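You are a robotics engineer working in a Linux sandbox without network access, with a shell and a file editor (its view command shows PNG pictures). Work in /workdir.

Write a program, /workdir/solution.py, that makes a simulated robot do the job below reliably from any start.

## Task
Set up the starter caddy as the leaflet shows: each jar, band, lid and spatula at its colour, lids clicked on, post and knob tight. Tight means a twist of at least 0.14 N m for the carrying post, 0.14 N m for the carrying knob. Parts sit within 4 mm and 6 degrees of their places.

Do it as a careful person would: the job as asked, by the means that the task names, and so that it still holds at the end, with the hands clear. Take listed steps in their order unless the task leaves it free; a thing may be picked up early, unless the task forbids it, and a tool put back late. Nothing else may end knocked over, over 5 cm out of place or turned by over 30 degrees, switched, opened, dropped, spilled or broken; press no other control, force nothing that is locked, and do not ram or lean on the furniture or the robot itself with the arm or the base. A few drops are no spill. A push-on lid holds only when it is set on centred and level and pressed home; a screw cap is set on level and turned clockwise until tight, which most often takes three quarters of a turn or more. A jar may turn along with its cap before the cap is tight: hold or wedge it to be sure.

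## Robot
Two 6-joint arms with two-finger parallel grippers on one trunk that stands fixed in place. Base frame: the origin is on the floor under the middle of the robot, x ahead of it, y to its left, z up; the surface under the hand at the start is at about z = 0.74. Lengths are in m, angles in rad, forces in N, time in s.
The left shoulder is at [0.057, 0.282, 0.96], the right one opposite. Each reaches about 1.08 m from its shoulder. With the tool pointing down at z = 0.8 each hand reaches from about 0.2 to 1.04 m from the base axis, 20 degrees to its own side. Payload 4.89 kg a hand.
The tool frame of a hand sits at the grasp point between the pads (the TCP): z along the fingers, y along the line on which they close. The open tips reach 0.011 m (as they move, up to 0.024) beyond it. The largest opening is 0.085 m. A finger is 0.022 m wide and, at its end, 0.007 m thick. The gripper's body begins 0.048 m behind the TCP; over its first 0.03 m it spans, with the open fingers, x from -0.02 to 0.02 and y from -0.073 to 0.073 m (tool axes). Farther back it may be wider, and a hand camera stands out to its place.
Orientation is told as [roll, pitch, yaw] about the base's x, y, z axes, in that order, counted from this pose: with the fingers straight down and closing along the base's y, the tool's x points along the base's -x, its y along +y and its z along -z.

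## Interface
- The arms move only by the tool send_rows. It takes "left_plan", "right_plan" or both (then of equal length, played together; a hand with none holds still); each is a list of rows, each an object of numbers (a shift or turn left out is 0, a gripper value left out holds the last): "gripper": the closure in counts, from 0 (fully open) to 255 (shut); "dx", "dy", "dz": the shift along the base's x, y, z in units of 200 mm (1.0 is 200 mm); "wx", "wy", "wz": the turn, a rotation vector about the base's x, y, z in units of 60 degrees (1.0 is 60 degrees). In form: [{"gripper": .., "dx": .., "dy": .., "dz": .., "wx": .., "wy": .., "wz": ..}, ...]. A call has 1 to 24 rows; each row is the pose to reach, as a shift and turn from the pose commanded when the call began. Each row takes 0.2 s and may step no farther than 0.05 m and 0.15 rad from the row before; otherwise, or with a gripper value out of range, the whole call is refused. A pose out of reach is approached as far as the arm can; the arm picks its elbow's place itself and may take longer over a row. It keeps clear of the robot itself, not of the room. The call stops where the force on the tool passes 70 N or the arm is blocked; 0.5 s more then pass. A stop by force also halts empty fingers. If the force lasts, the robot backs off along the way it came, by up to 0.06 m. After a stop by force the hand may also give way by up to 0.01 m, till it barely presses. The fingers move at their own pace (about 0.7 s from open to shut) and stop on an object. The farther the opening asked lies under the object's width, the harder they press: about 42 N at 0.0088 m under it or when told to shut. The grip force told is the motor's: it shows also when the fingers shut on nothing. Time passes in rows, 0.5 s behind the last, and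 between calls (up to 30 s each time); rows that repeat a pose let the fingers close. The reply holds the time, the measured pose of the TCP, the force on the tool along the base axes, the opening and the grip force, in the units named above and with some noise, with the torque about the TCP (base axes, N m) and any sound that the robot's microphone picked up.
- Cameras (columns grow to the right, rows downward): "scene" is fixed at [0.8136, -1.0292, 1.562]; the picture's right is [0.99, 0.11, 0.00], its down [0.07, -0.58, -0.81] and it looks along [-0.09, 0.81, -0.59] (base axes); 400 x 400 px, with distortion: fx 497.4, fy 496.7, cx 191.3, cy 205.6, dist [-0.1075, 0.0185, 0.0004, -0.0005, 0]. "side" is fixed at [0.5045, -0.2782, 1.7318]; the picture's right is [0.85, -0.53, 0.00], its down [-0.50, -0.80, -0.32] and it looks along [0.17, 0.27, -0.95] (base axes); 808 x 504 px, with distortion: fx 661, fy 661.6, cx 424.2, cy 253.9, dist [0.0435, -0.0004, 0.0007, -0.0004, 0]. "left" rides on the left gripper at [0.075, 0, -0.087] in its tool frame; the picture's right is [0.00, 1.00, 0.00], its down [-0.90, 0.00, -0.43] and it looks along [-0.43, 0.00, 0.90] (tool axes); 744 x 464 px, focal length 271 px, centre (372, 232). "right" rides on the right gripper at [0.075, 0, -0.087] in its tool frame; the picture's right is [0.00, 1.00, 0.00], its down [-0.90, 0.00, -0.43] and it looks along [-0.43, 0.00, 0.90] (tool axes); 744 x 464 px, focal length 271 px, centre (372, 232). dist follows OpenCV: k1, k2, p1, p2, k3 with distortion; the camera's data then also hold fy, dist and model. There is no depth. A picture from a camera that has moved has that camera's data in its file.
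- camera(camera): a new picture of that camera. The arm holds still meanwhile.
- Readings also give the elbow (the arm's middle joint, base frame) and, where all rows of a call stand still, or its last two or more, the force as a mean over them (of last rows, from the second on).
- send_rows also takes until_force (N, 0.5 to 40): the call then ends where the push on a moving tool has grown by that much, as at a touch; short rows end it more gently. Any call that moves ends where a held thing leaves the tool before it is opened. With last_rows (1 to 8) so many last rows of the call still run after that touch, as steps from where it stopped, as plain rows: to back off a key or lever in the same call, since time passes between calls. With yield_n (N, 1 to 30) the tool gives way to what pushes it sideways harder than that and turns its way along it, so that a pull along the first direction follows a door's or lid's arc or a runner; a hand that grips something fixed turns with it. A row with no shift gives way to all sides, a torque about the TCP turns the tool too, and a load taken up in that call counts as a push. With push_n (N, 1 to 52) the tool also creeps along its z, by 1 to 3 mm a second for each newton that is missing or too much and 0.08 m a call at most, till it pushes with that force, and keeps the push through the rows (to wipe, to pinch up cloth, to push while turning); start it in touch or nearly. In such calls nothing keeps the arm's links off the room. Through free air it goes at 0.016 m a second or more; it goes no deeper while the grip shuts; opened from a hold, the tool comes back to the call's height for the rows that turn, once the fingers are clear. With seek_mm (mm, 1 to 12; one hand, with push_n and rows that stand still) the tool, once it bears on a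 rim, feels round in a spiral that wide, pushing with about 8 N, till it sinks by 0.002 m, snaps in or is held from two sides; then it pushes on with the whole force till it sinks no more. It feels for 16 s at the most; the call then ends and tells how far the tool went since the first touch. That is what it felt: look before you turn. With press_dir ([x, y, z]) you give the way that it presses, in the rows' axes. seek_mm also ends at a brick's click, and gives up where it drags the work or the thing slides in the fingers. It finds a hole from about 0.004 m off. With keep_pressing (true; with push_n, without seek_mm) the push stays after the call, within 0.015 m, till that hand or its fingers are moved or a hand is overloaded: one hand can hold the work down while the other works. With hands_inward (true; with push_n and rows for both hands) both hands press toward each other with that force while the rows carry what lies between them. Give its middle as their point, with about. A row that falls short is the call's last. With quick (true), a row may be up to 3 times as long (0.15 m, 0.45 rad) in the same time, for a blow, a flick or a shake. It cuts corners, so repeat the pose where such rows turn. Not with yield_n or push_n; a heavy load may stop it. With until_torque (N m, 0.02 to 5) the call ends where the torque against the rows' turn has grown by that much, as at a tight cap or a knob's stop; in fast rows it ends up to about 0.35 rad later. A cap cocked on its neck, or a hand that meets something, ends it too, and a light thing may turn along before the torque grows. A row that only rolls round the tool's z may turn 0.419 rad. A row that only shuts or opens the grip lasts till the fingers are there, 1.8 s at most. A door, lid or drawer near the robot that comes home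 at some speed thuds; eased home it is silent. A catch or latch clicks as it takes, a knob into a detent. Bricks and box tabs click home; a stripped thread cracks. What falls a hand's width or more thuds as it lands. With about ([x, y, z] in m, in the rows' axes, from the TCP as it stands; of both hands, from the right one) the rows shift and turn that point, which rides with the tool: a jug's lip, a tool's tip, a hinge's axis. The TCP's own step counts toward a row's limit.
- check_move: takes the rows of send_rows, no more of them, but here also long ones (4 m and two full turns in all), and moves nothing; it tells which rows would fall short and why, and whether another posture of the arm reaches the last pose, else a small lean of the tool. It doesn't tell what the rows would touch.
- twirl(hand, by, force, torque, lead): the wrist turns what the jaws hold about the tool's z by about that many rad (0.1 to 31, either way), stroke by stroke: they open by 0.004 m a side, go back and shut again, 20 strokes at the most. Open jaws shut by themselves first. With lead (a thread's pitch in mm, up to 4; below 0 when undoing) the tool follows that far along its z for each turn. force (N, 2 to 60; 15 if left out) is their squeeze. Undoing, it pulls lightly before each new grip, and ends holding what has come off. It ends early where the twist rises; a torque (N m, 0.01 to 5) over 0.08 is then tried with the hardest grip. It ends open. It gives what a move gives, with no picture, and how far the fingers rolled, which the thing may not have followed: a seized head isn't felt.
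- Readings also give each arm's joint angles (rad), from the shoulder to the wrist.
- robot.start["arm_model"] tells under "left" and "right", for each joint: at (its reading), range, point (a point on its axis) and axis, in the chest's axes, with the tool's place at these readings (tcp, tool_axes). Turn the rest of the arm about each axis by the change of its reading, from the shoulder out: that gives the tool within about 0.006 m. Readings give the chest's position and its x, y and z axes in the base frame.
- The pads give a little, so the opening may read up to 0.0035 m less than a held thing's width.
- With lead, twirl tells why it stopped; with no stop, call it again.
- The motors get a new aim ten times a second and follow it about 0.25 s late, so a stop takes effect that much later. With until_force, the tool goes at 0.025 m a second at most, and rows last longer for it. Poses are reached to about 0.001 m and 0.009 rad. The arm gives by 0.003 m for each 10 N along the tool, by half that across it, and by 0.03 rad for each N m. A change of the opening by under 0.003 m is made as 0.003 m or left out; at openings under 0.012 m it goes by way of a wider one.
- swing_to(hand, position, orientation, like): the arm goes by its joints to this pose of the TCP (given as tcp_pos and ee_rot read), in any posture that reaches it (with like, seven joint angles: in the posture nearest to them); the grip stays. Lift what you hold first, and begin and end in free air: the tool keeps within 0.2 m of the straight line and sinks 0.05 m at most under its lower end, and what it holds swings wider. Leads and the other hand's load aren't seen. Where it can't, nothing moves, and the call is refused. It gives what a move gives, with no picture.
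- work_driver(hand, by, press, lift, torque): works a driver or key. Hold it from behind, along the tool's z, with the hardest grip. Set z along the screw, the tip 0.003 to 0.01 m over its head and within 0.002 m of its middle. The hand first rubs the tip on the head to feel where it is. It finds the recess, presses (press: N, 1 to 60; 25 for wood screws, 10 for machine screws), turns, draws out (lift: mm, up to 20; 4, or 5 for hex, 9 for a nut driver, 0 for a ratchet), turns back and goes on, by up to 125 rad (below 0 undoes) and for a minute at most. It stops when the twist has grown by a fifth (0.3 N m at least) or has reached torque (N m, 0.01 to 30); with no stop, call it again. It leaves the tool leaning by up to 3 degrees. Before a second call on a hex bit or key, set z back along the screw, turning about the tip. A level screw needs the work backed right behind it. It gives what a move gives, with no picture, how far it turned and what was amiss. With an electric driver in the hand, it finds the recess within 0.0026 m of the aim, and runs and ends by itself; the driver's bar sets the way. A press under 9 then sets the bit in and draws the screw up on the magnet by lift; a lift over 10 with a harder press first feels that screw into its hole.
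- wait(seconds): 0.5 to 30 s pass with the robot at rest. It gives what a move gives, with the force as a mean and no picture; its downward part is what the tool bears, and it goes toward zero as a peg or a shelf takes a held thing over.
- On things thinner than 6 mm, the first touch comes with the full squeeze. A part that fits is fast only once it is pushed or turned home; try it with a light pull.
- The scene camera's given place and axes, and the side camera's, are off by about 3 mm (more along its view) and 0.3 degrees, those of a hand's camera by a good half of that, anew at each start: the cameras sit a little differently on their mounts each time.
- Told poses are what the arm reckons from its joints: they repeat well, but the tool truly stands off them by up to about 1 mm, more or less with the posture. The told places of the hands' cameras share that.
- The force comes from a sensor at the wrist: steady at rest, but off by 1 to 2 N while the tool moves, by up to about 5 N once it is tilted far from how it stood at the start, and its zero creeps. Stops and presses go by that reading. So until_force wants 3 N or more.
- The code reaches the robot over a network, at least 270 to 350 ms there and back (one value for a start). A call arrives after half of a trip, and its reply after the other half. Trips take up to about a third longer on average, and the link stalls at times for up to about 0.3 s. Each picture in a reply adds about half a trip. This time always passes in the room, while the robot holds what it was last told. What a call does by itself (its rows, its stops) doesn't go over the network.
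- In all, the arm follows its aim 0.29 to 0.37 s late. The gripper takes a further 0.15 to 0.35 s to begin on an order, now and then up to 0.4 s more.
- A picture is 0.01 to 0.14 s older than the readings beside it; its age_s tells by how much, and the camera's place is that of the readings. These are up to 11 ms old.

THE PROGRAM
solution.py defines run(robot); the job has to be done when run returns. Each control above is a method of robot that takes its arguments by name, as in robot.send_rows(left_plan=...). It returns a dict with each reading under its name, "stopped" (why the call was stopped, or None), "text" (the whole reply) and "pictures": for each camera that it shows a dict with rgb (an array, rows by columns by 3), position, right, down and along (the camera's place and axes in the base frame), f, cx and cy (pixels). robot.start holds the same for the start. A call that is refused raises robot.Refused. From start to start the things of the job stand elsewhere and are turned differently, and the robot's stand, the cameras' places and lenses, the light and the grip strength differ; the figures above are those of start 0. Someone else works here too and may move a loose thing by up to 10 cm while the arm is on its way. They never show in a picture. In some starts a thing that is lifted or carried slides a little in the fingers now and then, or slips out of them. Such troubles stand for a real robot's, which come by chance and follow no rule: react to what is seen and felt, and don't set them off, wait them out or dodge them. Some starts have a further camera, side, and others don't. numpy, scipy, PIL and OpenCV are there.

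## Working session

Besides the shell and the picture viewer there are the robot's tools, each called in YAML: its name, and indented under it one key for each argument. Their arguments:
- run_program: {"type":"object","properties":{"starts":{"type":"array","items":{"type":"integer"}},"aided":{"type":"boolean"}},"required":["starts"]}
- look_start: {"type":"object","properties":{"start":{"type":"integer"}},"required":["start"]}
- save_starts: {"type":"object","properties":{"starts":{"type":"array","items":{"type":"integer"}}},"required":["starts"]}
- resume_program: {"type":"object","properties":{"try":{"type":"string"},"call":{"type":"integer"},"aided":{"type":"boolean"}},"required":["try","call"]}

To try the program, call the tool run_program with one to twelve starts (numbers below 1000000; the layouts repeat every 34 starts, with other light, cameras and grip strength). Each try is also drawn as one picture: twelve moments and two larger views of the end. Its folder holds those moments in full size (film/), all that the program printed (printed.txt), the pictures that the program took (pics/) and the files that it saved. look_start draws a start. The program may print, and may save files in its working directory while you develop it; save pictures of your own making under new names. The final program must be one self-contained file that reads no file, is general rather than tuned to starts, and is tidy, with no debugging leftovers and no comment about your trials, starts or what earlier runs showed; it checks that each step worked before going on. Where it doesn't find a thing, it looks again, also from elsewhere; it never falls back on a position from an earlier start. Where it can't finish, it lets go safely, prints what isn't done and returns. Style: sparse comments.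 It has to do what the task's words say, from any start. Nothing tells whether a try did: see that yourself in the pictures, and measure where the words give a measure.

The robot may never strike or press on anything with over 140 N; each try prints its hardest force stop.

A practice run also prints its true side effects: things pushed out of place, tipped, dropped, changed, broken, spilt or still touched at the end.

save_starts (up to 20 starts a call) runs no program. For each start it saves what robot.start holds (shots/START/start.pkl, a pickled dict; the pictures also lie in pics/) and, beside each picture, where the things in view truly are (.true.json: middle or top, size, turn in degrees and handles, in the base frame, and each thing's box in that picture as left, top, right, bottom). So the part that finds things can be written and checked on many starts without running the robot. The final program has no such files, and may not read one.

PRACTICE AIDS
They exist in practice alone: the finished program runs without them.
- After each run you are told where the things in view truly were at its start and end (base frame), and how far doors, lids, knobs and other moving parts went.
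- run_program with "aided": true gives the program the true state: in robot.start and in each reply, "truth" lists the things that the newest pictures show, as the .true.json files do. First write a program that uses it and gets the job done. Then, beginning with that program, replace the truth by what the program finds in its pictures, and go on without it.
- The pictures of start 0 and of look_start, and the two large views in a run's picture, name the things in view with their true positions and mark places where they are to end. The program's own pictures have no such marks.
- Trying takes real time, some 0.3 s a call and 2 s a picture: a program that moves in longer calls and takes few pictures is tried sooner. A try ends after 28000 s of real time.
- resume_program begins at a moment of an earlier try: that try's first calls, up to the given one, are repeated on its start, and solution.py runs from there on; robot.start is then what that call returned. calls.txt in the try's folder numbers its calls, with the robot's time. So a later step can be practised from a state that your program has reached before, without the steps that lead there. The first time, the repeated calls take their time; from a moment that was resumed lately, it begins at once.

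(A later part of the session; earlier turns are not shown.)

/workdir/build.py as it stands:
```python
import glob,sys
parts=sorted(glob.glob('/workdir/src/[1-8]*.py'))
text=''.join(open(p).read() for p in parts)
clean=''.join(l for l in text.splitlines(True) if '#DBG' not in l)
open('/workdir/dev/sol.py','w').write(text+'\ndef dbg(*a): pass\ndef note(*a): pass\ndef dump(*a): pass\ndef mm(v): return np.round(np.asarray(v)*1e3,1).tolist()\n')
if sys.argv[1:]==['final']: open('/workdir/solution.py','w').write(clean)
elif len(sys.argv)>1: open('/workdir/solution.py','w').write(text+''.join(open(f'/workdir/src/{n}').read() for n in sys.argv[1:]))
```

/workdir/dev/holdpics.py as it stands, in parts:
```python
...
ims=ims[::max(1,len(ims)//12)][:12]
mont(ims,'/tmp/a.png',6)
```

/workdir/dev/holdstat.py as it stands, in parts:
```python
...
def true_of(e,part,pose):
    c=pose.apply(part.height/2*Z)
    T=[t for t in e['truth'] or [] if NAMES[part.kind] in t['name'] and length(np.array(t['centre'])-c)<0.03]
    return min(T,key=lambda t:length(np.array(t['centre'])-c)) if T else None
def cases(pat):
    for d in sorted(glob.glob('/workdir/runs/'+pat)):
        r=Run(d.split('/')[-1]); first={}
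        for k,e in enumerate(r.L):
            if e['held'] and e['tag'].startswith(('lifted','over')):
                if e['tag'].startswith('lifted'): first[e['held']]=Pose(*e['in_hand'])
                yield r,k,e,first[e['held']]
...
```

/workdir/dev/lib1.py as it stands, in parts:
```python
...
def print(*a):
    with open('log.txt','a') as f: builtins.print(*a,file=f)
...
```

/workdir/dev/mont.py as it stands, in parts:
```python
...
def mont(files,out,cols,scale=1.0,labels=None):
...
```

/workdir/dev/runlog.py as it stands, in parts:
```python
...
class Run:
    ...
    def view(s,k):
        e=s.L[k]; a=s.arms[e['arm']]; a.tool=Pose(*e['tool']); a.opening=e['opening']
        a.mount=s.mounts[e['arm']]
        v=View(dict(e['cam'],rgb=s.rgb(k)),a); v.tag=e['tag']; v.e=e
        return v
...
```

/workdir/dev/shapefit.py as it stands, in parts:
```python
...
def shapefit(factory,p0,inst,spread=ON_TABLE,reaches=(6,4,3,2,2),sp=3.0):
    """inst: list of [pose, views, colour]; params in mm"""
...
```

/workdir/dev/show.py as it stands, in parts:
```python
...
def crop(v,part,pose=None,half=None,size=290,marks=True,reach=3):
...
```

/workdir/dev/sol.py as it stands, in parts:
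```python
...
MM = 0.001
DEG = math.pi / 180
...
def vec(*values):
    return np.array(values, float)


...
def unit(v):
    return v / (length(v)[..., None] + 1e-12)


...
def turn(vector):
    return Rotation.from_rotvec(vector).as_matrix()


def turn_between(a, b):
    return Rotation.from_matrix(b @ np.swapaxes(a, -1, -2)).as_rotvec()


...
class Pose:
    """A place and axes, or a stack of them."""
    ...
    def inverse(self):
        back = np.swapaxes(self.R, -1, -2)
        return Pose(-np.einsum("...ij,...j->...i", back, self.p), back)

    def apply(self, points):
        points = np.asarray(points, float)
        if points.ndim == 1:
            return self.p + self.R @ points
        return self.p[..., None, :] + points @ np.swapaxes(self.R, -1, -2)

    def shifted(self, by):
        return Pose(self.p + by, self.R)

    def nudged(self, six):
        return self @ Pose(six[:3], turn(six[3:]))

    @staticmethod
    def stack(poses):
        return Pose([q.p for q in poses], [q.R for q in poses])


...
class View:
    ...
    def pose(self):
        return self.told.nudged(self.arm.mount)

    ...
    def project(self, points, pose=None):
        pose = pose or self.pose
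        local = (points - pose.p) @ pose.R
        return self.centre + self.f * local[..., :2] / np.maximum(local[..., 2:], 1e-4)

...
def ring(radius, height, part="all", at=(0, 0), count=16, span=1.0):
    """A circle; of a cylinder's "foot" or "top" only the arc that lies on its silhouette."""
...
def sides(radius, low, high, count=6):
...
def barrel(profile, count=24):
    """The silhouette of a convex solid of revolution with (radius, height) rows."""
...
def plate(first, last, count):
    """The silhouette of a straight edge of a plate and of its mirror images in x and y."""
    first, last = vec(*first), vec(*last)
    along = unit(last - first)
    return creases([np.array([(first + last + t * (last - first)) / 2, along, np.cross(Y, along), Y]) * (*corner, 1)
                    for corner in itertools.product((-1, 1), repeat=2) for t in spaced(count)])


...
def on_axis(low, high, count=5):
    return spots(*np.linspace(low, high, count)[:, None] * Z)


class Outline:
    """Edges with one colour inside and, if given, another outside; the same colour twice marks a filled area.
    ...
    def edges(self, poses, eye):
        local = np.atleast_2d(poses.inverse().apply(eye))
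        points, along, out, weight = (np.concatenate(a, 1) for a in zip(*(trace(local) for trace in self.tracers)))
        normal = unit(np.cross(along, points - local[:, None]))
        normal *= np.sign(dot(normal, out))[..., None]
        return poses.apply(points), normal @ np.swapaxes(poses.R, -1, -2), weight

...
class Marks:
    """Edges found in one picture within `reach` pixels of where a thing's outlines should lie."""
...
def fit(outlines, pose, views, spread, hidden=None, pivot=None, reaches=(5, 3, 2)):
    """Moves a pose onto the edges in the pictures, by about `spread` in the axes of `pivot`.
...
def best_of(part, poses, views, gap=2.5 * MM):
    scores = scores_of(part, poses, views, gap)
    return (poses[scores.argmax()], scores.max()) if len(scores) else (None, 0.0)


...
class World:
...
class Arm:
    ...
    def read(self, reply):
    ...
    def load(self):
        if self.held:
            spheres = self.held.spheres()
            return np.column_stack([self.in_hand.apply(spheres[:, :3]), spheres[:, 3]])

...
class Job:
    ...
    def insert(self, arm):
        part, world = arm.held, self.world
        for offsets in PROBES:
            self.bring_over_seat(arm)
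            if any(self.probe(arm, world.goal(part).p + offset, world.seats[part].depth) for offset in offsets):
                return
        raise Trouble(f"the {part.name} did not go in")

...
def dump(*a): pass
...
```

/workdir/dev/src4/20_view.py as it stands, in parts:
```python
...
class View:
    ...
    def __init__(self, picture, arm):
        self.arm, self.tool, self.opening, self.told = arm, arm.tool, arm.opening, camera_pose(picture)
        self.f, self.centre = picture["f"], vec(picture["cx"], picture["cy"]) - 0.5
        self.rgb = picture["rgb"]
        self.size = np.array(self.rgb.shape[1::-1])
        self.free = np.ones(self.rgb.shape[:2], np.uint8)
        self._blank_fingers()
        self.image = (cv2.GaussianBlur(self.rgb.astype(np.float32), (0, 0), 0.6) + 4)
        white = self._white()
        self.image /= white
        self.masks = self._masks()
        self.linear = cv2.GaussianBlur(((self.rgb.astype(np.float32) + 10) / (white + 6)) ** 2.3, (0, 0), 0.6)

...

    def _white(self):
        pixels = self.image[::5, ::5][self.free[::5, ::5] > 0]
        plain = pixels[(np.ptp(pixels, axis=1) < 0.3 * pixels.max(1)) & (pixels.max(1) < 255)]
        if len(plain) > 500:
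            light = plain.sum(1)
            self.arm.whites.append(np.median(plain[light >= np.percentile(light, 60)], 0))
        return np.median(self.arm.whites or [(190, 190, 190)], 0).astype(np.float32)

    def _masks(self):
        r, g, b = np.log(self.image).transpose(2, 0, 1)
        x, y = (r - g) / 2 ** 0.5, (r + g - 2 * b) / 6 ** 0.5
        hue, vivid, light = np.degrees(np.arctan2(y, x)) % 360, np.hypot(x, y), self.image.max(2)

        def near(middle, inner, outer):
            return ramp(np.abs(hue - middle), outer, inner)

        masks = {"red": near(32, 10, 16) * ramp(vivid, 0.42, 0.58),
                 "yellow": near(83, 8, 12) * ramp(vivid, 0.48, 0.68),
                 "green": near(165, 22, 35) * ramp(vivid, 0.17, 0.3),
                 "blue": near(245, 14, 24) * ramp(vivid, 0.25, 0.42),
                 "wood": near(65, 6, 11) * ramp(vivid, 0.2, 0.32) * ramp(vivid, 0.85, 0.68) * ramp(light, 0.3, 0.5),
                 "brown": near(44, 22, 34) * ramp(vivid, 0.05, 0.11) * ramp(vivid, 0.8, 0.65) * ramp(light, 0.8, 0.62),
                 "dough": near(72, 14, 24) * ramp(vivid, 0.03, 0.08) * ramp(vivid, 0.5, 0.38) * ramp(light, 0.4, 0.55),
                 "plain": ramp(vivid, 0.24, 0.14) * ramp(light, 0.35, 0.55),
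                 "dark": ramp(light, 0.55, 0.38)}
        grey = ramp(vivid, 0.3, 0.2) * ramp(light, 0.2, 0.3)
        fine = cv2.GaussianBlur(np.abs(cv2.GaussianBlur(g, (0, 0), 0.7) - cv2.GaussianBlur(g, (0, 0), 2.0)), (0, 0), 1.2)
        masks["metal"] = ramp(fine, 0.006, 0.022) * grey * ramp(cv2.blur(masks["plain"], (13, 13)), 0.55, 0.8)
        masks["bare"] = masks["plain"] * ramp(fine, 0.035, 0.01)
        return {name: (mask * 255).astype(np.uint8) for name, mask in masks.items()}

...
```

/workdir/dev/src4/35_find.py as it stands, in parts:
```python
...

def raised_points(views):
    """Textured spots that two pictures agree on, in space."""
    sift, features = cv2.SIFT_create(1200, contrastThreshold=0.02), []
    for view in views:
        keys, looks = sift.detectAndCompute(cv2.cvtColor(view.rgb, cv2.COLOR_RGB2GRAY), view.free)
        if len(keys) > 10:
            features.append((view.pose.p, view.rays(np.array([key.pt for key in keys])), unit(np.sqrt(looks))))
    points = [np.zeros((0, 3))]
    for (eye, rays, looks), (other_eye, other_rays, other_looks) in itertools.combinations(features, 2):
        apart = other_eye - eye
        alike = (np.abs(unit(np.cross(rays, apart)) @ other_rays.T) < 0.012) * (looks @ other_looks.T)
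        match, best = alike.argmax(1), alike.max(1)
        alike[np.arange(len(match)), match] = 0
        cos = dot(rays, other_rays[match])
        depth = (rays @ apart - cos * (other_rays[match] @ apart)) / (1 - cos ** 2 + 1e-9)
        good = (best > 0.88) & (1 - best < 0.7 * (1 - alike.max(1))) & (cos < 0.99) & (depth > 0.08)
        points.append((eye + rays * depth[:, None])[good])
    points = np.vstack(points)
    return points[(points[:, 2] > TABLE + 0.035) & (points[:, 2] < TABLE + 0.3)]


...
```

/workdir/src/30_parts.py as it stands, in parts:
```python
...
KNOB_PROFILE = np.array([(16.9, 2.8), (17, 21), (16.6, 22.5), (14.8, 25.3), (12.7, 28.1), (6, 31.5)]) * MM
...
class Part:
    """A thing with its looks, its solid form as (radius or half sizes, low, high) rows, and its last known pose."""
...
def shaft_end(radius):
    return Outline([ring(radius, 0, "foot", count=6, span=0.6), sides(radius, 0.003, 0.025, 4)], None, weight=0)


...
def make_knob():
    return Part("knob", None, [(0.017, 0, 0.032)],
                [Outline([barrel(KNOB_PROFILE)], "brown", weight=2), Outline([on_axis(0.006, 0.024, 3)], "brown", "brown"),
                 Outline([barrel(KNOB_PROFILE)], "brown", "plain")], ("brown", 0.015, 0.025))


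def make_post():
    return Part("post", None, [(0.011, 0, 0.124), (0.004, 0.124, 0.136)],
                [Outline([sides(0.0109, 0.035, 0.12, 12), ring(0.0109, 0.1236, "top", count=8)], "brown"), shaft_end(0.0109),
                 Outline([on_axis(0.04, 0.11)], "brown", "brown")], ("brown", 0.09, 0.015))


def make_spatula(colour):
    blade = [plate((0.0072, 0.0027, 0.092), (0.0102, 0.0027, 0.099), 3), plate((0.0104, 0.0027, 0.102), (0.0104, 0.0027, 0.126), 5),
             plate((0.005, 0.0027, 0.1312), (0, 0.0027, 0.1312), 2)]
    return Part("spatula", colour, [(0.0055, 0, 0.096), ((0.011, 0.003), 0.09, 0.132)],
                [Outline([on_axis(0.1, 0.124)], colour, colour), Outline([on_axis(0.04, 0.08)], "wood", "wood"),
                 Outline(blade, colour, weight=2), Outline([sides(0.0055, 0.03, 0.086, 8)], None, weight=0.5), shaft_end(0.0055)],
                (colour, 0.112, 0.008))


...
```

```bash
cd /workdir && python - <<'E'
p='src/30_parts.py'; s=open(p).read()
s=s.replace('''    blade = [plate((0.0072, 0.0027, 0.092), (0.0102, 0.0027, 0.099), 3), plate((0.0104, 0.0027, 0.102), (0.0104, 0.0027, 0.126), 5),
             plate((0.005, 0.0027, 0.1312), (0, 0.0027, 0.1312), 2)]
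''','''    blade = [plate((0.0075, 0.0024, 0.092), (0.0103, 0.0024, 0.099), 3), plate((0.0108, 0.0024, 0.102), (0.0108, 0.0024, 0.126), 4),
             plate((0.005, 0.0024, 0.1316), (0, 0.0024, 0.1316), 3)]
''')
open(p,'w').write(s)
E
python build.py; cat > dev/holdcache.py <<'E'
"""caches lifted/over views of runs for fast tests"""
import sys;sys.path.insert(0,'/workdir/dev')
from holdstat import *
def pairs(pat):
    last={}
    for r,k,e,ih in cases(pat):
        key=(r.d,e['held'])
        if e['tag'].startswith('lifted'): last[key]=k
        elif last.get(key)==k-1: yield r,k,e,ih
E
cat > /tmp/h1.py <<'E'
import sys;sys.path.insert(0,'/workdir/dev')
from holdcache import *
SLIDES = np.array(list(itertools.product(np.arange(-6, 7, 2) * MM, np.arange(-4, 13, 2) * MM, np.arange(-18, 19, 2) * DEG)))
def hyps(part,pose,view,doubt):
    rock=0.02 if part.kind=='spatula' else 0.002
    still=fit(part.outlines,pose,[view],vec(doubt,0.0005,0.0003,rock,0.004,0),pivot=view.tool)
    local=view.tool.inverse()@pose
    rough,_=best_of(part,view.tool@Pose(SLIDES[:,:2]@(X,Z),turn(SLIDES[:,2:]*Y))@local,[view],1.5*MM)
    slid=max((fit(part.outlines,pose.shifted(-s*Z),[view],vec(max(doubt,0.001),0.0005,0.003,rock,0.005,0),pivot=view.tool) for s in (0.002,0.005,0.009)),key=lambda r:r[1])
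    turned=fit(part.outlines,rough,[view],vec(0.003,0.0005,0.003,rock,0.05,0),pivot=view.tool)
    return [still,slid,turned]
W=World(); N={p.name:p for p in W.parts}; out=[]
for r,k,e,ih in pairs(sys.argv[1]):
    part=N[e['held']]; v0,v=r.view(k-1),r.view(k)
    h0=hyps(part,v0.tool@ih,v0,0.002)
    ref=v.tool@(v0.tool.inverse()@h0[0][0])
    row=dict(run=r.d[-2:],k=k,kind=part.kind,name=part.name,lifted=[(q,*((p.p-(v0.tool@ih).p)@v0.tool.R*1e3),turn_between((v0.tool@ih).R,p.R)@v0.tool.R[:,1]/DEG) for p,q in h0])
    side=unit(np.cross(v.tool.R[:,1],Z))
    for name,(s,a) in dict(none=(0,0),z3=(3,0),z7=(7,0),turn=(3,7)).items():
        start=(v.tool@Pose(np.zeros(3),turn(a*DEG*Y))@(v.tool.inverse()@ref)).shifted(s*MM*Z)
        row[name]=[(q,(p.p-ref.p)@side*1e3,(p.p-ref.p)[2]*1e3,turn_between(ref.R,p.R)@v.tool.R[:,1]/DEG) for p,q in hyps(part,start,v,0.0007)]
    t0,t=true_of(r.L[k-1],part,v0.tool@ih),true_of(e,part,v.tool@ih)
    row['true']=t and t0 and ((v.tool.inverse().apply(t['centre'])-v0.tool.inverse().apply(t0['centre']))*1e3).round(1).tolist()
    out.append(row)
pickle.dump(out,open(sys.argv[2],'wb'))
E
(time python /tmp/h1.py '013_start[34]*' /tmp/h_a.pkl) 2>&1 | tail -4 & (python /tmp/h1.py '013_start[56]*' /tmp/h_b.pkl) ; wait
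cat > /tmp/h2.py <<'E'
import pickle,numpy as np
R=pickle.load(open('/tmp/h_a.pkl','rb'))+pickle.load(open('/tmp/h_b.pkl','rb'))
np.set_printoptions(precision=2,suppress=True,linewidth=200)
for kind in ('post','knob','jar','band','lid','spatula','pen','thermometer'):
    r=[x for x in R if x['kind']==kind]
    if not r: continue
    print(kind,len(r))
    for case in ('none','z3','z7','turn'):
        a=np.array([x[case] for x in r]); q=a[:,:,0]
        print('  ',case,'q',np.median(q,0),'gain slid',np.percentile(q[:,1]-q[:,0],[5,50,95]),'turned',np.percentile(q[:,2]-q[:,:2].max(1),[5,50,95]),'err80 slid',np.percentile(np.abs(a[:,1,1:]),80,0),'turned',np.percentile(np.abs(a[:,2,1:]),80,0))
E
python /tmp/h2.py
```

```text
real	0m21.726s
user	0m21.410s
sys	0m0.164s
post 12
   none q [0.76 0.78 0.57] gain slid [-0.01  0.02  0.07] turned [-0.35 -0.19 -0.04] err80 slid [0.67 3.3  0.06] turned [11.77  4.52  9.8 ]
   z3 q [0.65 0.82 0.63] gain slid [0.06 0.09 0.27] turned [-0.32 -0.16 -0.03] err80 slid [0.89 1.46 0.07] turned [10.23  4.86  8.73]
   z7 q [0.58 0.82 0.57] gain slid [0.2  0.23 0.29] turned [-0.31 -0.23 -0.  ] err80 slid [1.24 1.78 0.14] turned [14.37  5.8  12.26]
   turn q [0.37 0.48 0.56] gain slid [0.06 0.11 0.22] turned [-0.03  0.07  0.28] err80 slid [13.21  7.74  7.  ] turned [11.75  4.07  8.39]
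knob 12
   none q [0.45 0.44 0.38] gain slid [-0.02  0.    0.04] turned [-0.19 -0.02  0.05] err80 slid [0.22 0.33 0.01] turned [ 1.84  1.13 10.79]
   z3 q [0.08 0.44 0.38] gain slid [0.22 0.33 0.48] turned [-0.14 -0.05  0.02] err80 slid [0.22 0.36 0.01] turned [ 2.    1.49 14.85]
   z7 q [0.   0.45 0.4 ] gain slid [0.35 0.45 0.64] turned [-0.15 -0.06  0.01] err80 slid [0.23 0.39 0.01] turned [ 1.92  1.36 14.84]
   turn q [0.14 0.29 0.39] gain slid [-0.01  0.17  0.32] turned [-0.08  0.07  0.21] err80 slid [3.18 1.44 6.99] turned [ 3.7   1.36 23.13]
jar 45
   none q [0.73 0.77 0.67] gain slid [-0.04  0.01  0.07] turned [-0.18 -0.07  0.03] err80 slid [0.65 2.15 0.09] turned [2.43 5.44 3.71]
   z3 q [0.72 0.77 0.67] gain slid [-0.05  0.02  0.11] turned [-0.24 -0.06  0.  ] err80 slid [0.68 1.85 0.04] turned [1.71 5.45 4.41]
   z7 q [0.4  0.77 0.73] gain slid [0.12 0.33 0.46] turned [-0.14 -0.03  0.05] err80 slid [0.8  2.15 0.08] turned [1.27 3.34 2.24]
   turn q [0.02 0.04 0.69] gain slid [-0.01  0.01  0.11] turned [0.2  0.63 0.8 ] err80 slid [9.21 5.17 7.  ] turned [1.63 5.74 3.5 ]
band 43
   none q [0.83 0.84 0.84] gain slid [-0.02  0.    0.03] turned [-0.39  0.    0.09] err80 slid [0.16 0.17 0.14] turned [0.82 1.27 2.38]
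   z3 q [0.42 0.84 0.86] gain slid [0.36 0.43 0.5 ] turned [-0.34  0.    0.08] err80 slid [0.15 0.18 0.13] turned [1.27 1.91 2.84]
   z7 q [0.05 0.84 0.86] gain slid [0.71 0.81 0.89] turned [-0.03  0.01  0.07] err80 slid [0.16 0.19 0.13] turned [0.55 0.92 1.83]
   turn q [0.27 0.31 0.86] gain slid [-0.04  0.03  0.15] turned [0.38 0.54 0.67] err80 slid [2.86 2.86 6.98] turned [0.71 1.09 2.13]
lid 32
   none q [0.8  0.84 0.71] gain slid [-0.02  0.    0.05] turned [-0.32 -0.08  0.03] err80 slid [0.23 0.32 0.03] turned [ 3.65  4.59 10.59]
   z3 q [0.4  0.83 0.71] gain slid [0.3  0.43 0.55] turned [-0.32 -0.05  0.02] err80 slid [0.23 0.33 0.03] turned [3.27 4.33 9.25]
   z7 q [0.12 0.84 0.74] gain slid [0.49 0.73 0.8 ] turned [-0.29 -0.05  0.01] err80 slid [0.22 0.24 0.03] turned [2.39 2.69 6.64]
   turn q [0.42 0.44 0.78] gain slid [-0.04  0.01  0.11] turned [0.06 0.33 0.45] err80 slid [2.58 2.97 6.98] turned [1.86 2.62 5.02]
spatula 21
   none q [0.88 0.91 0.8 ] gain slid [-0.02  0.    0.15] turned [-0.29 -0.06  0.01] err80 slid [0.41 1.09 0.1 ] turned [7.56 7.48 4.17]
   z3 q [0.73 0.91 0.81] gain slid [0.01 0.18 0.34] turned [-0.31 -0.11  0.  ] err80 slid [0.41 0.87 0.11] turned [11.62  6.75  5.61]
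   z7 q [0.59 0.91 0.83] gain slid [0.16 0.32 0.4 ] turned [-0.34 -0.06  0.02] err80 slid [0.41 0.94 0.11] turned [9.81 3.83 5.16]
   turn q [0.38 0.47 0.82] gain slid [-0.01  0.08  0.18] turned [0.2  0.34 0.45] err80 slid [15.8   1.53  7.04] turned [7.06 6.27 5.16]
pen 5
   none q [0.91 0.91 0.83] gain slid [-0.    0.    0.01] turned [-0.46 -0.01  0.09] err80 slid [0.38 1.42 0.04] turned [16.53  3.56  9.73]
   z3 q [0.83 0.92 0.89] gain slid [-0.01  0.05  0.09] turned [-0.36 -0.03  0.09] err80 slid [0.36 0.62 0.05] turned [15.06  2.9   7.67]
   z7 q [0.71 0.92 0.85] gain slid [0.04 0.16 0.23] turned [-0.33 -0.05  0.11] err80 slid [0.41 2.7  0.06] turned [15.51  5.56 10.97]
   turn q [0.38 0.43 0.73] gain slid [0.01 0.06 0.09] turned [0.14 0.3  0.34] err80 slid [14.58  1.4   6.98] turned [15.    2.49  9.02]
thermometer 4
   none q [0.59 0.56 0.44] gain slid [-0.14 -0.03  0.06] turned [-0.28 -0.1  -0.07] err80 slid [1.09 3.05 0.14] turned [17.89  3.32  6.88]
   z3 q [0.5  0.61 0.58] gain slid [0.05 0.15 0.2 ] turned [-0.27  0.    0.19] err80 slid [0.73 3.56 0.18] turned [16.4   8.05  8.6 ]
   z7 q [0.5  0.61 0.54] gain slid [0.04 0.12 0.18] turned [-0.34 -0.03  0.19] err80 slid [1.08 3.21 0.1 ] turned [19.    9.87  8.21]
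   turn q [0.56 0.68 0.59] gain slid [0.1  0.14 0.17] turned [-0.46 -0.16  0.6 ] err80 slid [13.49  3.62  7.07] turned [25.44  8.46 13.68]
```

```bash
cd /workdir && python - <<'E'
p='src/30_parts.py'; s=open(p).read()
s=s.replace('''Outline([barrel(KNOB_PROFILE)], "brown", "plain")]''','''Outline([barrel(KNOB_PROFILE)], "brown", "plain", exact=False)]''')
open(p,'w').write(s)
E
python build.py; cat > /tmp/pp.py <<'E'
import sys;sys.path.insert(0,'/workdir/dev')
from holdcache import *
W=World(); N={p.name:p for p in W.parts}; ims=[]
post=W.post
post.outlines.append(Outline([ring(0.004,0.136,"top",count=6),sides(0.004,0.127,0.135,2)],None,weight=0))
for r,k,e,ih in pairs('013_*'):
    if e['held']=='post':
        v=r.view(k); pose=v.tool@ih
        c=v.project(pose.apply(0.12*Z)); half=70; size=360; kk=size/(2*half)
        M=np.array([[kk,0,size/2-kk*c[0]],[0,kk,size/2-kk*c[1]]])
        img=cv2.warpAffine((v.rgb*(0.6+0.4*v.free[...,None])).astype(np.uint8),M,(size,size),flags=cv2.INTER_CUBIC)
        im=Image.fromarray(np.clip(255*(img/255)**0.6,0,255).astype(np.uint8)); d=ImageDraw.Draw(im)
        for o in post.outlines:
            p,n,w=o.edges(pose,v.pose.p)
            for q in v.project(p[0][w[0]>0.3]):
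                u=M@[*q,1]; d.ellipse([u[0]-1,u[1]-1,u[0]+1,u[1]+1],fill=(0,255,255))
        for q in Marks(post.outlines,pose,v,3).pixels:
            u=M@[*q,1]; d.ellipse([u[0]-1,u[1]-1,u[0]+1,u[1]+1],fill=(255,0,255))
        ims.append(im)
mont(ims[:12],'/tmp/a.png',4)
E
rm -f /tmp/a.png; python /tmp/pp.py
```

```text
(no output)
```

View /tmp/a.png

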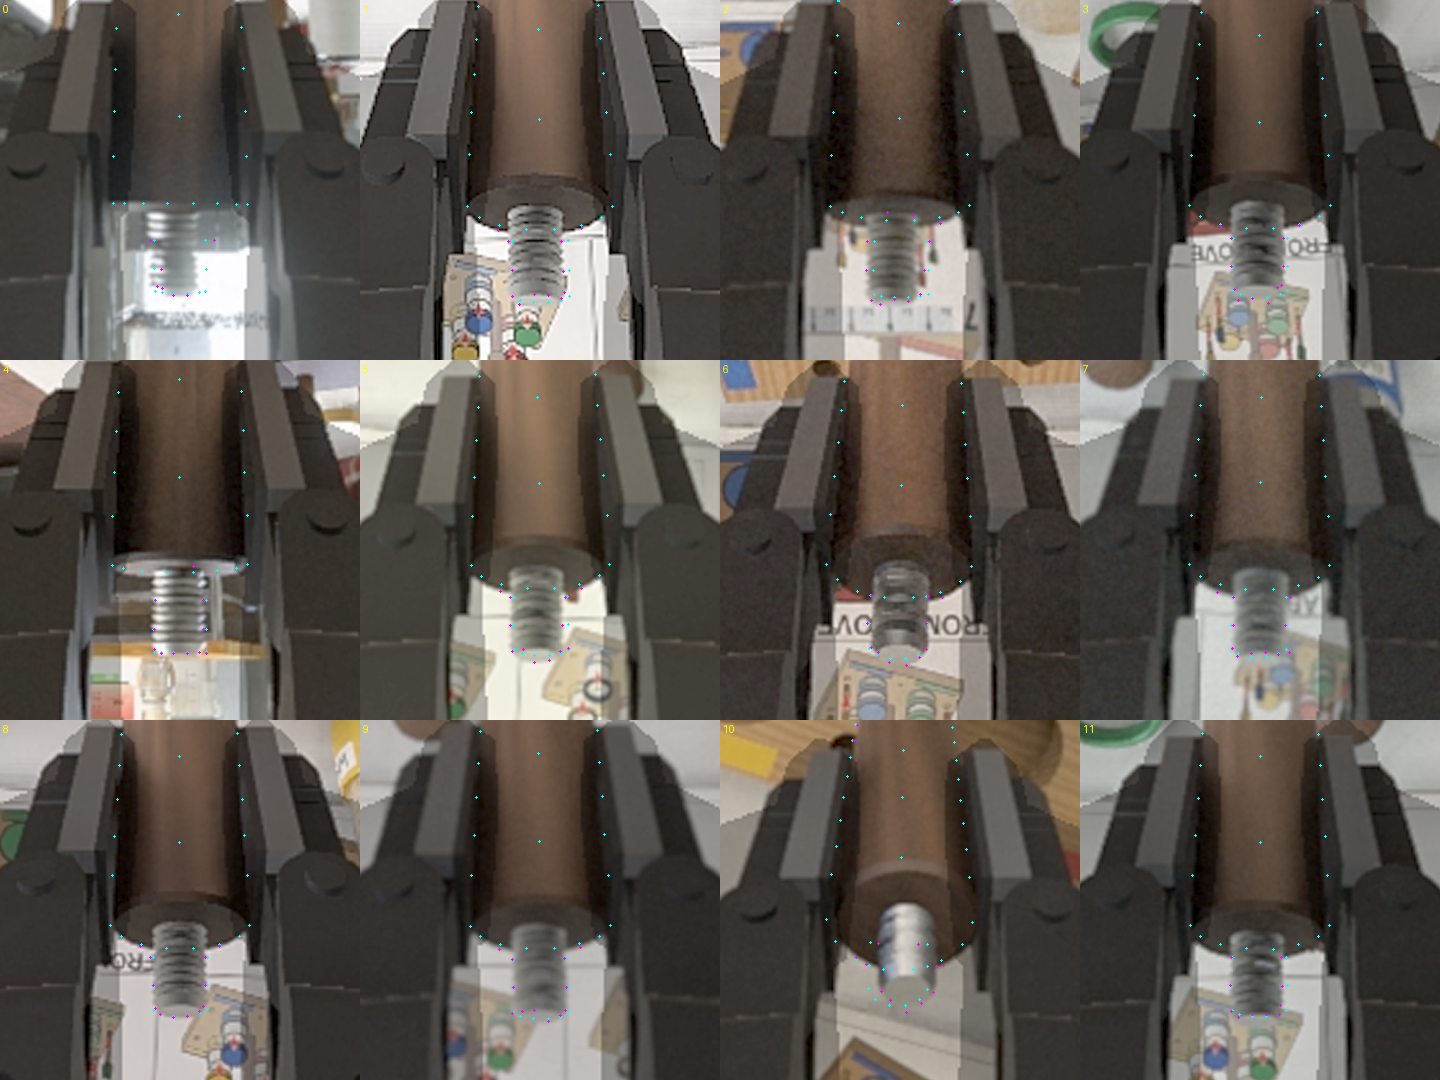

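```bash
cd /workdir && python - <<'E'
p='src/30_parts.py'; s=open(p).read()
a=s.index('def make_post('); b=s.index('def make_spatula(')
s=s[:a]+'''def make_post():
    head = [ring(0.0109, 0.1236, "top", count=10), ring(0.0034, 0.1358, "top", count=6, span=0.8)]
    return Part("post", None, [(0.011, 0, 0.124), (0.004, 0.124, 0.136)],
                [Outline([on_axis(0.04, 0.11)], "brown", "brown"), Outline([sides(0.0109, 0.035, 0.12, 12)], "brown"),
                 Outline(head, None, weight=0.5), shaft_end(0.0109)], ("brown", 0.09, 0.015))


'''+s[b:]
open(p,'w').write(s)
p='src/35_find.py'; s=open(p).read()
s=s.replace('''def raised_points(views):''','''def fit_held(part, pose, view, doubt):
    """The pose of a part in the fingers, in which it may have slid down or turned; `doubt` is that of its place across."""
    hold, rock = Pose(view.tool.p + 0.008 * view.tool.R[:, 2], view.tool.R), 0.02 if part.kind == "spatula" else 0.002
    guesses = [(0.0, 0.0, 0.0, vec(doubt, 0.0005, 0.0003, rock, 0.002, 0))]
    guesses += [(0.06, down, 0.0, vec(max(doubt, 0.001), 0.0005, 0.002, rock, 0.004, 0)) for down in (0.002, 0.0045, 0.007, 0.011)]
    guesses += [(0.2, down, angle * DEG, vec(0.0015, 0.0005, 0.002, rock, 0.04, 0))
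                for angle in (-3, 3, -7, 7, -12, 12, -18, 18) for down in (0.0, 0.004, 0.008)]
    best = (-1, pose, 0)
    for penalty, down, angle, spread in guesses:
        if best[0] < 0.92 - penalty:
            start = (hold.nudged(vec(0, 0, 0, 0, angle, 0)) @ hold.inverse() @ pose).shifted(-down * Z)
            moved, quality = fit(part.outlines, start, [view], spread, pivot=hold)
            best = max(best, (quality - penalty, moved, quality), key=lambda row: row[0])
    return best[1:]


def raised_points(views):''')
open(p,'w').write(s)
E
python build.py; cat > /tmp/h1.py <<'E'
import sys;sys.path.insert(0,'/workdir/dev')
from holdcache import *
W=World(); N={p.name:p for p in W.parts}; out=[]
for r,k,e,ih in pairs(sys.argv[1]):
    part=N[e['held']]; v0,v=r.view(k-1),r.view(k)
    n0=v0.tool@ih; p0,q0=fit_held(part,n0,v0,0.002)
    ref=v.tool@(v0.tool.inverse()@p0)
    d=lambda p,ref,v:((p.p-ref.p)@unit(np.cross(v.tool.R[:,1],Z))*1e3,(p.p-ref.p)[2]*1e3,turn_between(ref.R,p.R)@v.tool.R[:,1]/DEG)
    row=dict(run=r.d[-2:],k=k,kind=part.kind,name=part.name,lifted=(q0,*d(p0,n0,v0)))
    for name,(s,a) in dict(none=(0,0),z3=(3,0),z7=(7,0),turn=(3,8)).items():
        h=v.tool@Pose(0.008*Z)
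        start=(h.nudged(vec(0,0,0,0,a*DEG,0))@h.inverse()@ref).shifted(s*MM*Z)
        p,q=fit_held(part,start,v,0.0003); row[name]=(q,*d(p,ref,v))
    t0,t=true_of(r.L[k-1],part,v0.tool@ih),true_of(e,part,v.tool@ih)
    row['true']=t and t0 and ((v.tool.inverse().apply(t['centre'])-v0.tool.inverse().apply(t0['centre']))*1e3).round(1).tolist()
    out.append(row)
pickle.dump(out,open(sys.argv[2],'wb'))
E
(time python /tmp/h1.py '013_start[34]*' /tmp/h_a.pkl) 2>&1 | tail -4 & (python /tmp/h1.py '013_start[56]*' /tmp/h_b.pkl) ; wait
cat > /tmp/h2.py <<'E'
import pickle,numpy as np
R=pickle.load(open('/tmp/h_a.pkl','rb'))+pickle.load(open('/tmp/h_b.pkl','rb'))
np.set_printoptions(precision=2,suppress=True,linewidth=200)
for kind in ('post','knob','jar','band','lid','spatula','pen','thermometer'):
    r=[x for x in R if x['kind']==kind]
    if not r: continue
    print(kind,len(r))
    for case in ('lifted','none','z3','z7','turn'):
        a=np.array([x[case] for x in r])
        print('  ',case,'q',np.percentile(a[:,0],[0,10,50]),'err50',np.percentile(np.abs(a[:,1:]),50,0),'err90',np.percentile(np.abs(a[:,1:]),90,0),'max',np.abs(a[:,1:]).max(0))
for x in R:
    if np.abs(x['none'][1:]).max()>1.5 or np.abs(x['lifted'][2:]).max()>1.5 or (x['true'] and np.abs(x['true']).max()>2): print(x['run'],x['k'],x['name'],np.array(x['lifted']),np.array(x['none']),x['true'])
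E
python /tmp/h2.py
```

```text
real	0m31.880s
user	0m31.560s
sys	0m0.148s
post 12
   lifted q [0.51 0.53 0.57] err50 [0.41 0.22 0.01] err90 [0.68 0.46 0.04] max [0.69 0.5  0.05]
   none q [0.64 0.71 0.75] err50 [0.17 0.1  0.04] err90 [0.54 3.18 0.06] max [0.6  7.24 0.06]
   z3 q [0.65 0.69 0.84] err50 [0.35 1.17 0.04] err90 [1.05 1.57 0.08] max [1.27 1.83 0.11]
   z7 q [0.65 0.7  0.83] err50 [0.54 0.55 0.04] err90 [1.02 1.53 0.09] max [2.22 2.74 0.13]
   turn q [0.64 0.72 0.8 ] err50 [1.27 1.81 0.78] err90 [2.46 3.55 1.51] max [3.33 5.51 2.91]
knob 12
   lifted q [0.79 0.84 0.92] err50 [0.3  0.08 0.  ] err90 [0.63 0.13 0.  ] max [0.81 0.24 0.  ]
   none q [0.41 0.47 0.54] err50 [0.01 0.01 0.  ] err90 [0.05 0.07 0.  ] max [0.05 0.08 0.  ]
   z3 q [0.42 0.48 0.57] err50 [0.14 0.24 0.  ] err90 [0.25 0.44 0.01] max [0.29 0.52 0.01]
   z7 q [0.42 0.48 0.55] err50 [0.18 0.15 0.  ] err90 [0.27 0.41 0.01] max [0.3  0.65 0.01]
   turn q [0.37 0.39 0.51] err50 [1.59 0.3  7.98] err90 [2.06 0.58 7.99] max [2.11 0.72 7.99]
jar 45
   lifted q [0.54 0.66 0.77] err50 [0.56 0.04 0.  ] err90 [1.54 0.22 0.01] max [2.05 0.27 0.01]
   none q [0.34 0.47 0.73] err50 [0.03 0.02 0.  ] err90 [0.08 0.05 0.01] max [0.73 4.77 0.03]
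   z3 q [0.3  0.47 0.76] err50 [0.52 1.52 0.02] err90 [0.67 2.91 0.07] max [1.1  4.5  0.08]
   z7 q [0.34 0.48 0.77] err50 [0.64 1.76 0.03] err90 [1.06 3.4  0.05] max [1.32 4.5  0.06]
   turn q [0.34 0.47 0.78] err50 [0.6  1.71 1.01] err90 [1.28 3.41 1.76] max [1.79 4.96 2.78]
band 43
   lifted q [0.67 0.72 0.82] err50 [0.29 0.13 0.04] err90 [0.77 0.23 0.05] max [1.37 0.81 3.12]
   none q [0.64 0.75 0.83] err50 [0.04 0.05 0.03] err90 [0.09 0.13 0.04] max [0.48 0.18 0.06]
   z3 q [0.65 0.76 0.84] err50 [0.07 0.12 0.08] err90 [0.24 0.29 0.13] max [0.71 0.43 0.17]
   z7 q [0.66 0.78 0.84] err50 [0.1  0.16 0.06] err90 [0.24 0.32 0.11] max [0.71 0.46 0.17]
   turn q [0.71 0.82 0.88] err50 [0.23 0.3  0.56] err90 [0.65 1.2  2.32] max [1.21 1.86 2.89]
lid 32
   lifted q [0.77 0.82 0.88] err50 [0.28 0.09 0.  ] err90 [0.89 0.16 0.01] max [1.32 0.97 0.01]
   none q [0.55 0.68 0.82] err50 [0.05 0.04 0.  ] err90 [0.09 0.1  0.01] max [0.31 0.35 0.03]
   z3 q [0.55 0.68 0.82] err50 [0.15 0.21 0.01] err90 [0.28 0.31 0.03] max [0.34 0.58 0.05]
   z7 q [0.55 0.69 0.83] err50 [0.17 0.19 0.01] err90 [0.28 0.39 0.03] max [0.34 0.58 0.05]
   turn q [0.51 0.72 0.84] err50 [0.27 0.27 0.4 ] err90 [0.67 0.9  2.5 ] max [1.02 1.92 7.98]
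spatula 21
   lifted q [0.58 0.85 0.94] err50 [0.56 0.07 0.05] err90 [1.12 0.2  0.07] max [4.38 1.16 0.11]
   none q [0.74 0.77 0.88] err50 [0.09 0.07 0.04] err90 [0.32 0.23 0.06] max [1.6  3.06 0.1 ]
   z3 q [0.76 0.78 0.9 ] err50 [0.28 0.37 0.06] err90 [0.9  1.78 0.11] max [1.16 3.02 0.14]
   z7 q [0.76 0.78 0.91] err50 [0.2  0.52 0.07] err90 [0.89 1.62 0.15] max [0.9  6.95 0.16]
   turn q [0.66 0.79 0.88] err50 [1.97 0.92 0.9 ] err90 [3.34 1.82 2.12] max [6.15 2.56 4.09]
pen 5
   lifted q [0.87 0.88 0.94] err50 [0.5  0.07 0.04] err90 [0.78 0.11 0.05] max [0.84 0.13 0.05]
   none q [0.22 0.49 0.9 ] err50 [0.09 0.04 0.04] err90 [0.17 0.06 0.05] max [0.18 0.07 0.05]
   z3 q [0.26 0.51 0.91] err50 [0.38 0.56 0.07] err90 [0.43 2.97 0.09] max [0.45 3.   0.1 ]
   z7 q [0.23 0.5  0.92] err50 [0.37 0.66 0.06] err90 [0.9  6.01 0.12] max [1.19 6.98 0.14]
   turn q [0.2  0.47 0.88] err50 [4.28 0.75 2.34] err90 [11.09  1.47  5.75] max [15.54  1.82  8.  ]
thermometer 4
   lifted q [0.56 0.6  0.76] err50 [1.15 2.28 0.06] err90 [ 4.   13.08  6.62] max [ 5.19 17.04  9.43]
   none q [0.68 0.71 0.78] err50 [0.08 0.02 0.02] err90 [0.14 0.02 0.04] max [0.16 0.02 0.04]
   z3 q [0.69 0.71 0.78] err50 [0.34 1.5  0.03] err90 [0.46 2.97 0.05] max [0.5  2.99 0.05]
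   z7 q [0.7  0.73 0.79] err50 [0.3  1.3  0.06] err90 [0.4  5.66 0.08] max [0.43 7.01 0.09]
   turn q [0.7  0.7  0.76] err50 [7.77 1.75 4.08] err90 [15.64  3.51  8.  ] max [15.84  3.92  8.  ]
35 103 thermometer [ 0.69  0.04 -3.86  0.08] [ 0.68 -0.06  0.02  0.02] [0.4, 0.3, -0.3]
38 17 post [0.55 0.69 0.5  0.01] [ 0.87 -0.57 -3.51  0.  ] None
38 26 blue jar [ 0.85  0.39  0.13 -0.  ] [ 0.77 -0.39 -4.77  0.01] [1.6, 0.1, 6.4]
38 76 blue spatula [ 0.86  0.4   0.02 -0.02] [ 0.86 -0.33 -2.72  0.03] [0.8, 1.0, 2.6]
43 50 yellow band [ 0.9   0.6  -0.81 -3.12] [ 0.87 -0.06 -0.03  0.01] [0.4, 0.2, -0.3]
48 35 yellow jar [ 0.68  1.23  0.03 -0.01] [ 0.78  0.73 -2.96 -0.03] [0.7, 0.8, -0.1]
56 50 yellow band [ 0.81  0.11  0.01 -0.02] [ 0.77  0.01  0.03 -0.02] [-2.4, 0.2, 0.5]
56 93 red spatula [ 0.98 -0.02 -0.11 -0.07] [0.95 0.2  0.2  0.  ] [-2.3, 0.2, 0.1]
56 105 thermometer [  0.91  -5.19 -17.04   9.43] [ 0.91  0.05 -0.01  0.  ] [-0.4, -1.8, 0.6]
58 82 green spatula [ 0.94 -0.05 -0.17 -0.08] [ 0.77  1.6  -3.06 -0.1 ] [0.4, -1.0, -0.0]
68 17 post [0.56 0.11 0.04 0.  ] [ 0.74  0.6  -7.24 -0.04] None
```

```bash
cd /workdir && cat > /tmp/sf2.py <<'E'
import sys;sys.path.insert(0,'/workdir/dev')
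from holdcache import *
from shapefit import shapefit
W=World(); N={p.name:p for p in W.parts}; I={}
for r,k,e,ih in pairs('013_*'):
    if r.d[-2:]=='38': continue
    part=N[e['held']]
    for kk in (k-1,k):
        v=r.view(kk); p,_=fit(part.outlines,v.tool@ih,[v],vec(.002,.0005,0,.002,.002,0),pivot=v.tool)
        if kk==k or part.kind!='post': I.setdefault(part.kind,[]).append([p,[v],part.colour])
S=vec(.002,.002,0,0,0,0)
shapefit(lambda p,c:[Outline([sides(p[0],.035,.12,12)],'brown'),Outline([ring(p[0],p[1],'top',count=10),ring(.0034,p[2],'top',count=6,span=.8)],None),Outline([ring(p[3],0,'foot',count=6,span=.6),sides(p[3],.003,.025,4)],None)],[10.9,123.6,135.8,10.9],I['post'],S,(3,2,2),1)
shapefit(lambda p,c:[Outline([ring(p[0],.0012,'foot'),sides(p[1],.003,.038,6)],c)],[26.4,26.2],I['jar'][::2],S,(3,2,2),1)
shapefit(lambda p,c:[Outline([sides(p[0],.088,.122,8),ring(p[0],p[1],'top',count=6)],'dark'),shaft_end(p[2]),Outline([sides(p[3],.03,.078,8)],None)],[7,126.3,6.5,6.6],I['pen'],S,(3,2,2),1)
ims=[]
for kind in ('pen','thermometer'):
    for p,(v,),c in I[kind]: ims.append(crop(v,getattr(W,kind),p,size=245))
mont(ims,'/tmp/a.png',6)
E
rm -f /tmp/a.png; python /tmp/sf2.py
```

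```text
bash:  5293 Killed                     python /tmp/sf2.py
```

View /tmp/a.png

```text
The path /tmp/a.png does not exist. Please provide a valid path.
```

```bash
cd /workdir && python - <<'E'
p='src/20_view.py'; s=open(p).read()
s=s.replace('''        self.image = (cv2.GaussianBlur(self.rgb.astype(np.float32), (0, 0), 0.6) + 4)
        white = self._white()
        self.image /= white
        self.masks = self._masks()
''','''        image = cv2.GaussianBlur(self.rgb.astype(np.float32), (0, 0), 0.6) + 4
        white = self._white(image)
        self.masks = self._masks(image / white)
''')
s=s.replace("def _white(self):","def _white(self, image):").replace("self.image[::5, ::5]","image[::5, ::5]")
s=s.replace("    def _masks(self):","    @staticmethod\n    def _masks(image):").replace("np.log(self.image)","np.log(image)").replace("self.image.max(2)","image.max(2)")
open(p,'w').write(s)
E
python build.py; sed -i "s/    part=N\[e\['held'\]\]/    part=N[e['held']]\n    if part.kind not in ('post','jar','pen','thermometer') or (part.kind=='jar' and part.colour not in ('red','blue')): continue/; s/I\['jar'\]\[::2\]/I['jar']/" /tmp/sf2.py; python /tmp/sf2.py
```

```text
[10.99, 123.9, 135.65, 11.0] n 406 med|r| 0.2
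[26.4, 26.4] n 903 med|r| 0.12
[6.67, 125.87, 6.68, 6.67] n 229 med|r| 0.12
```

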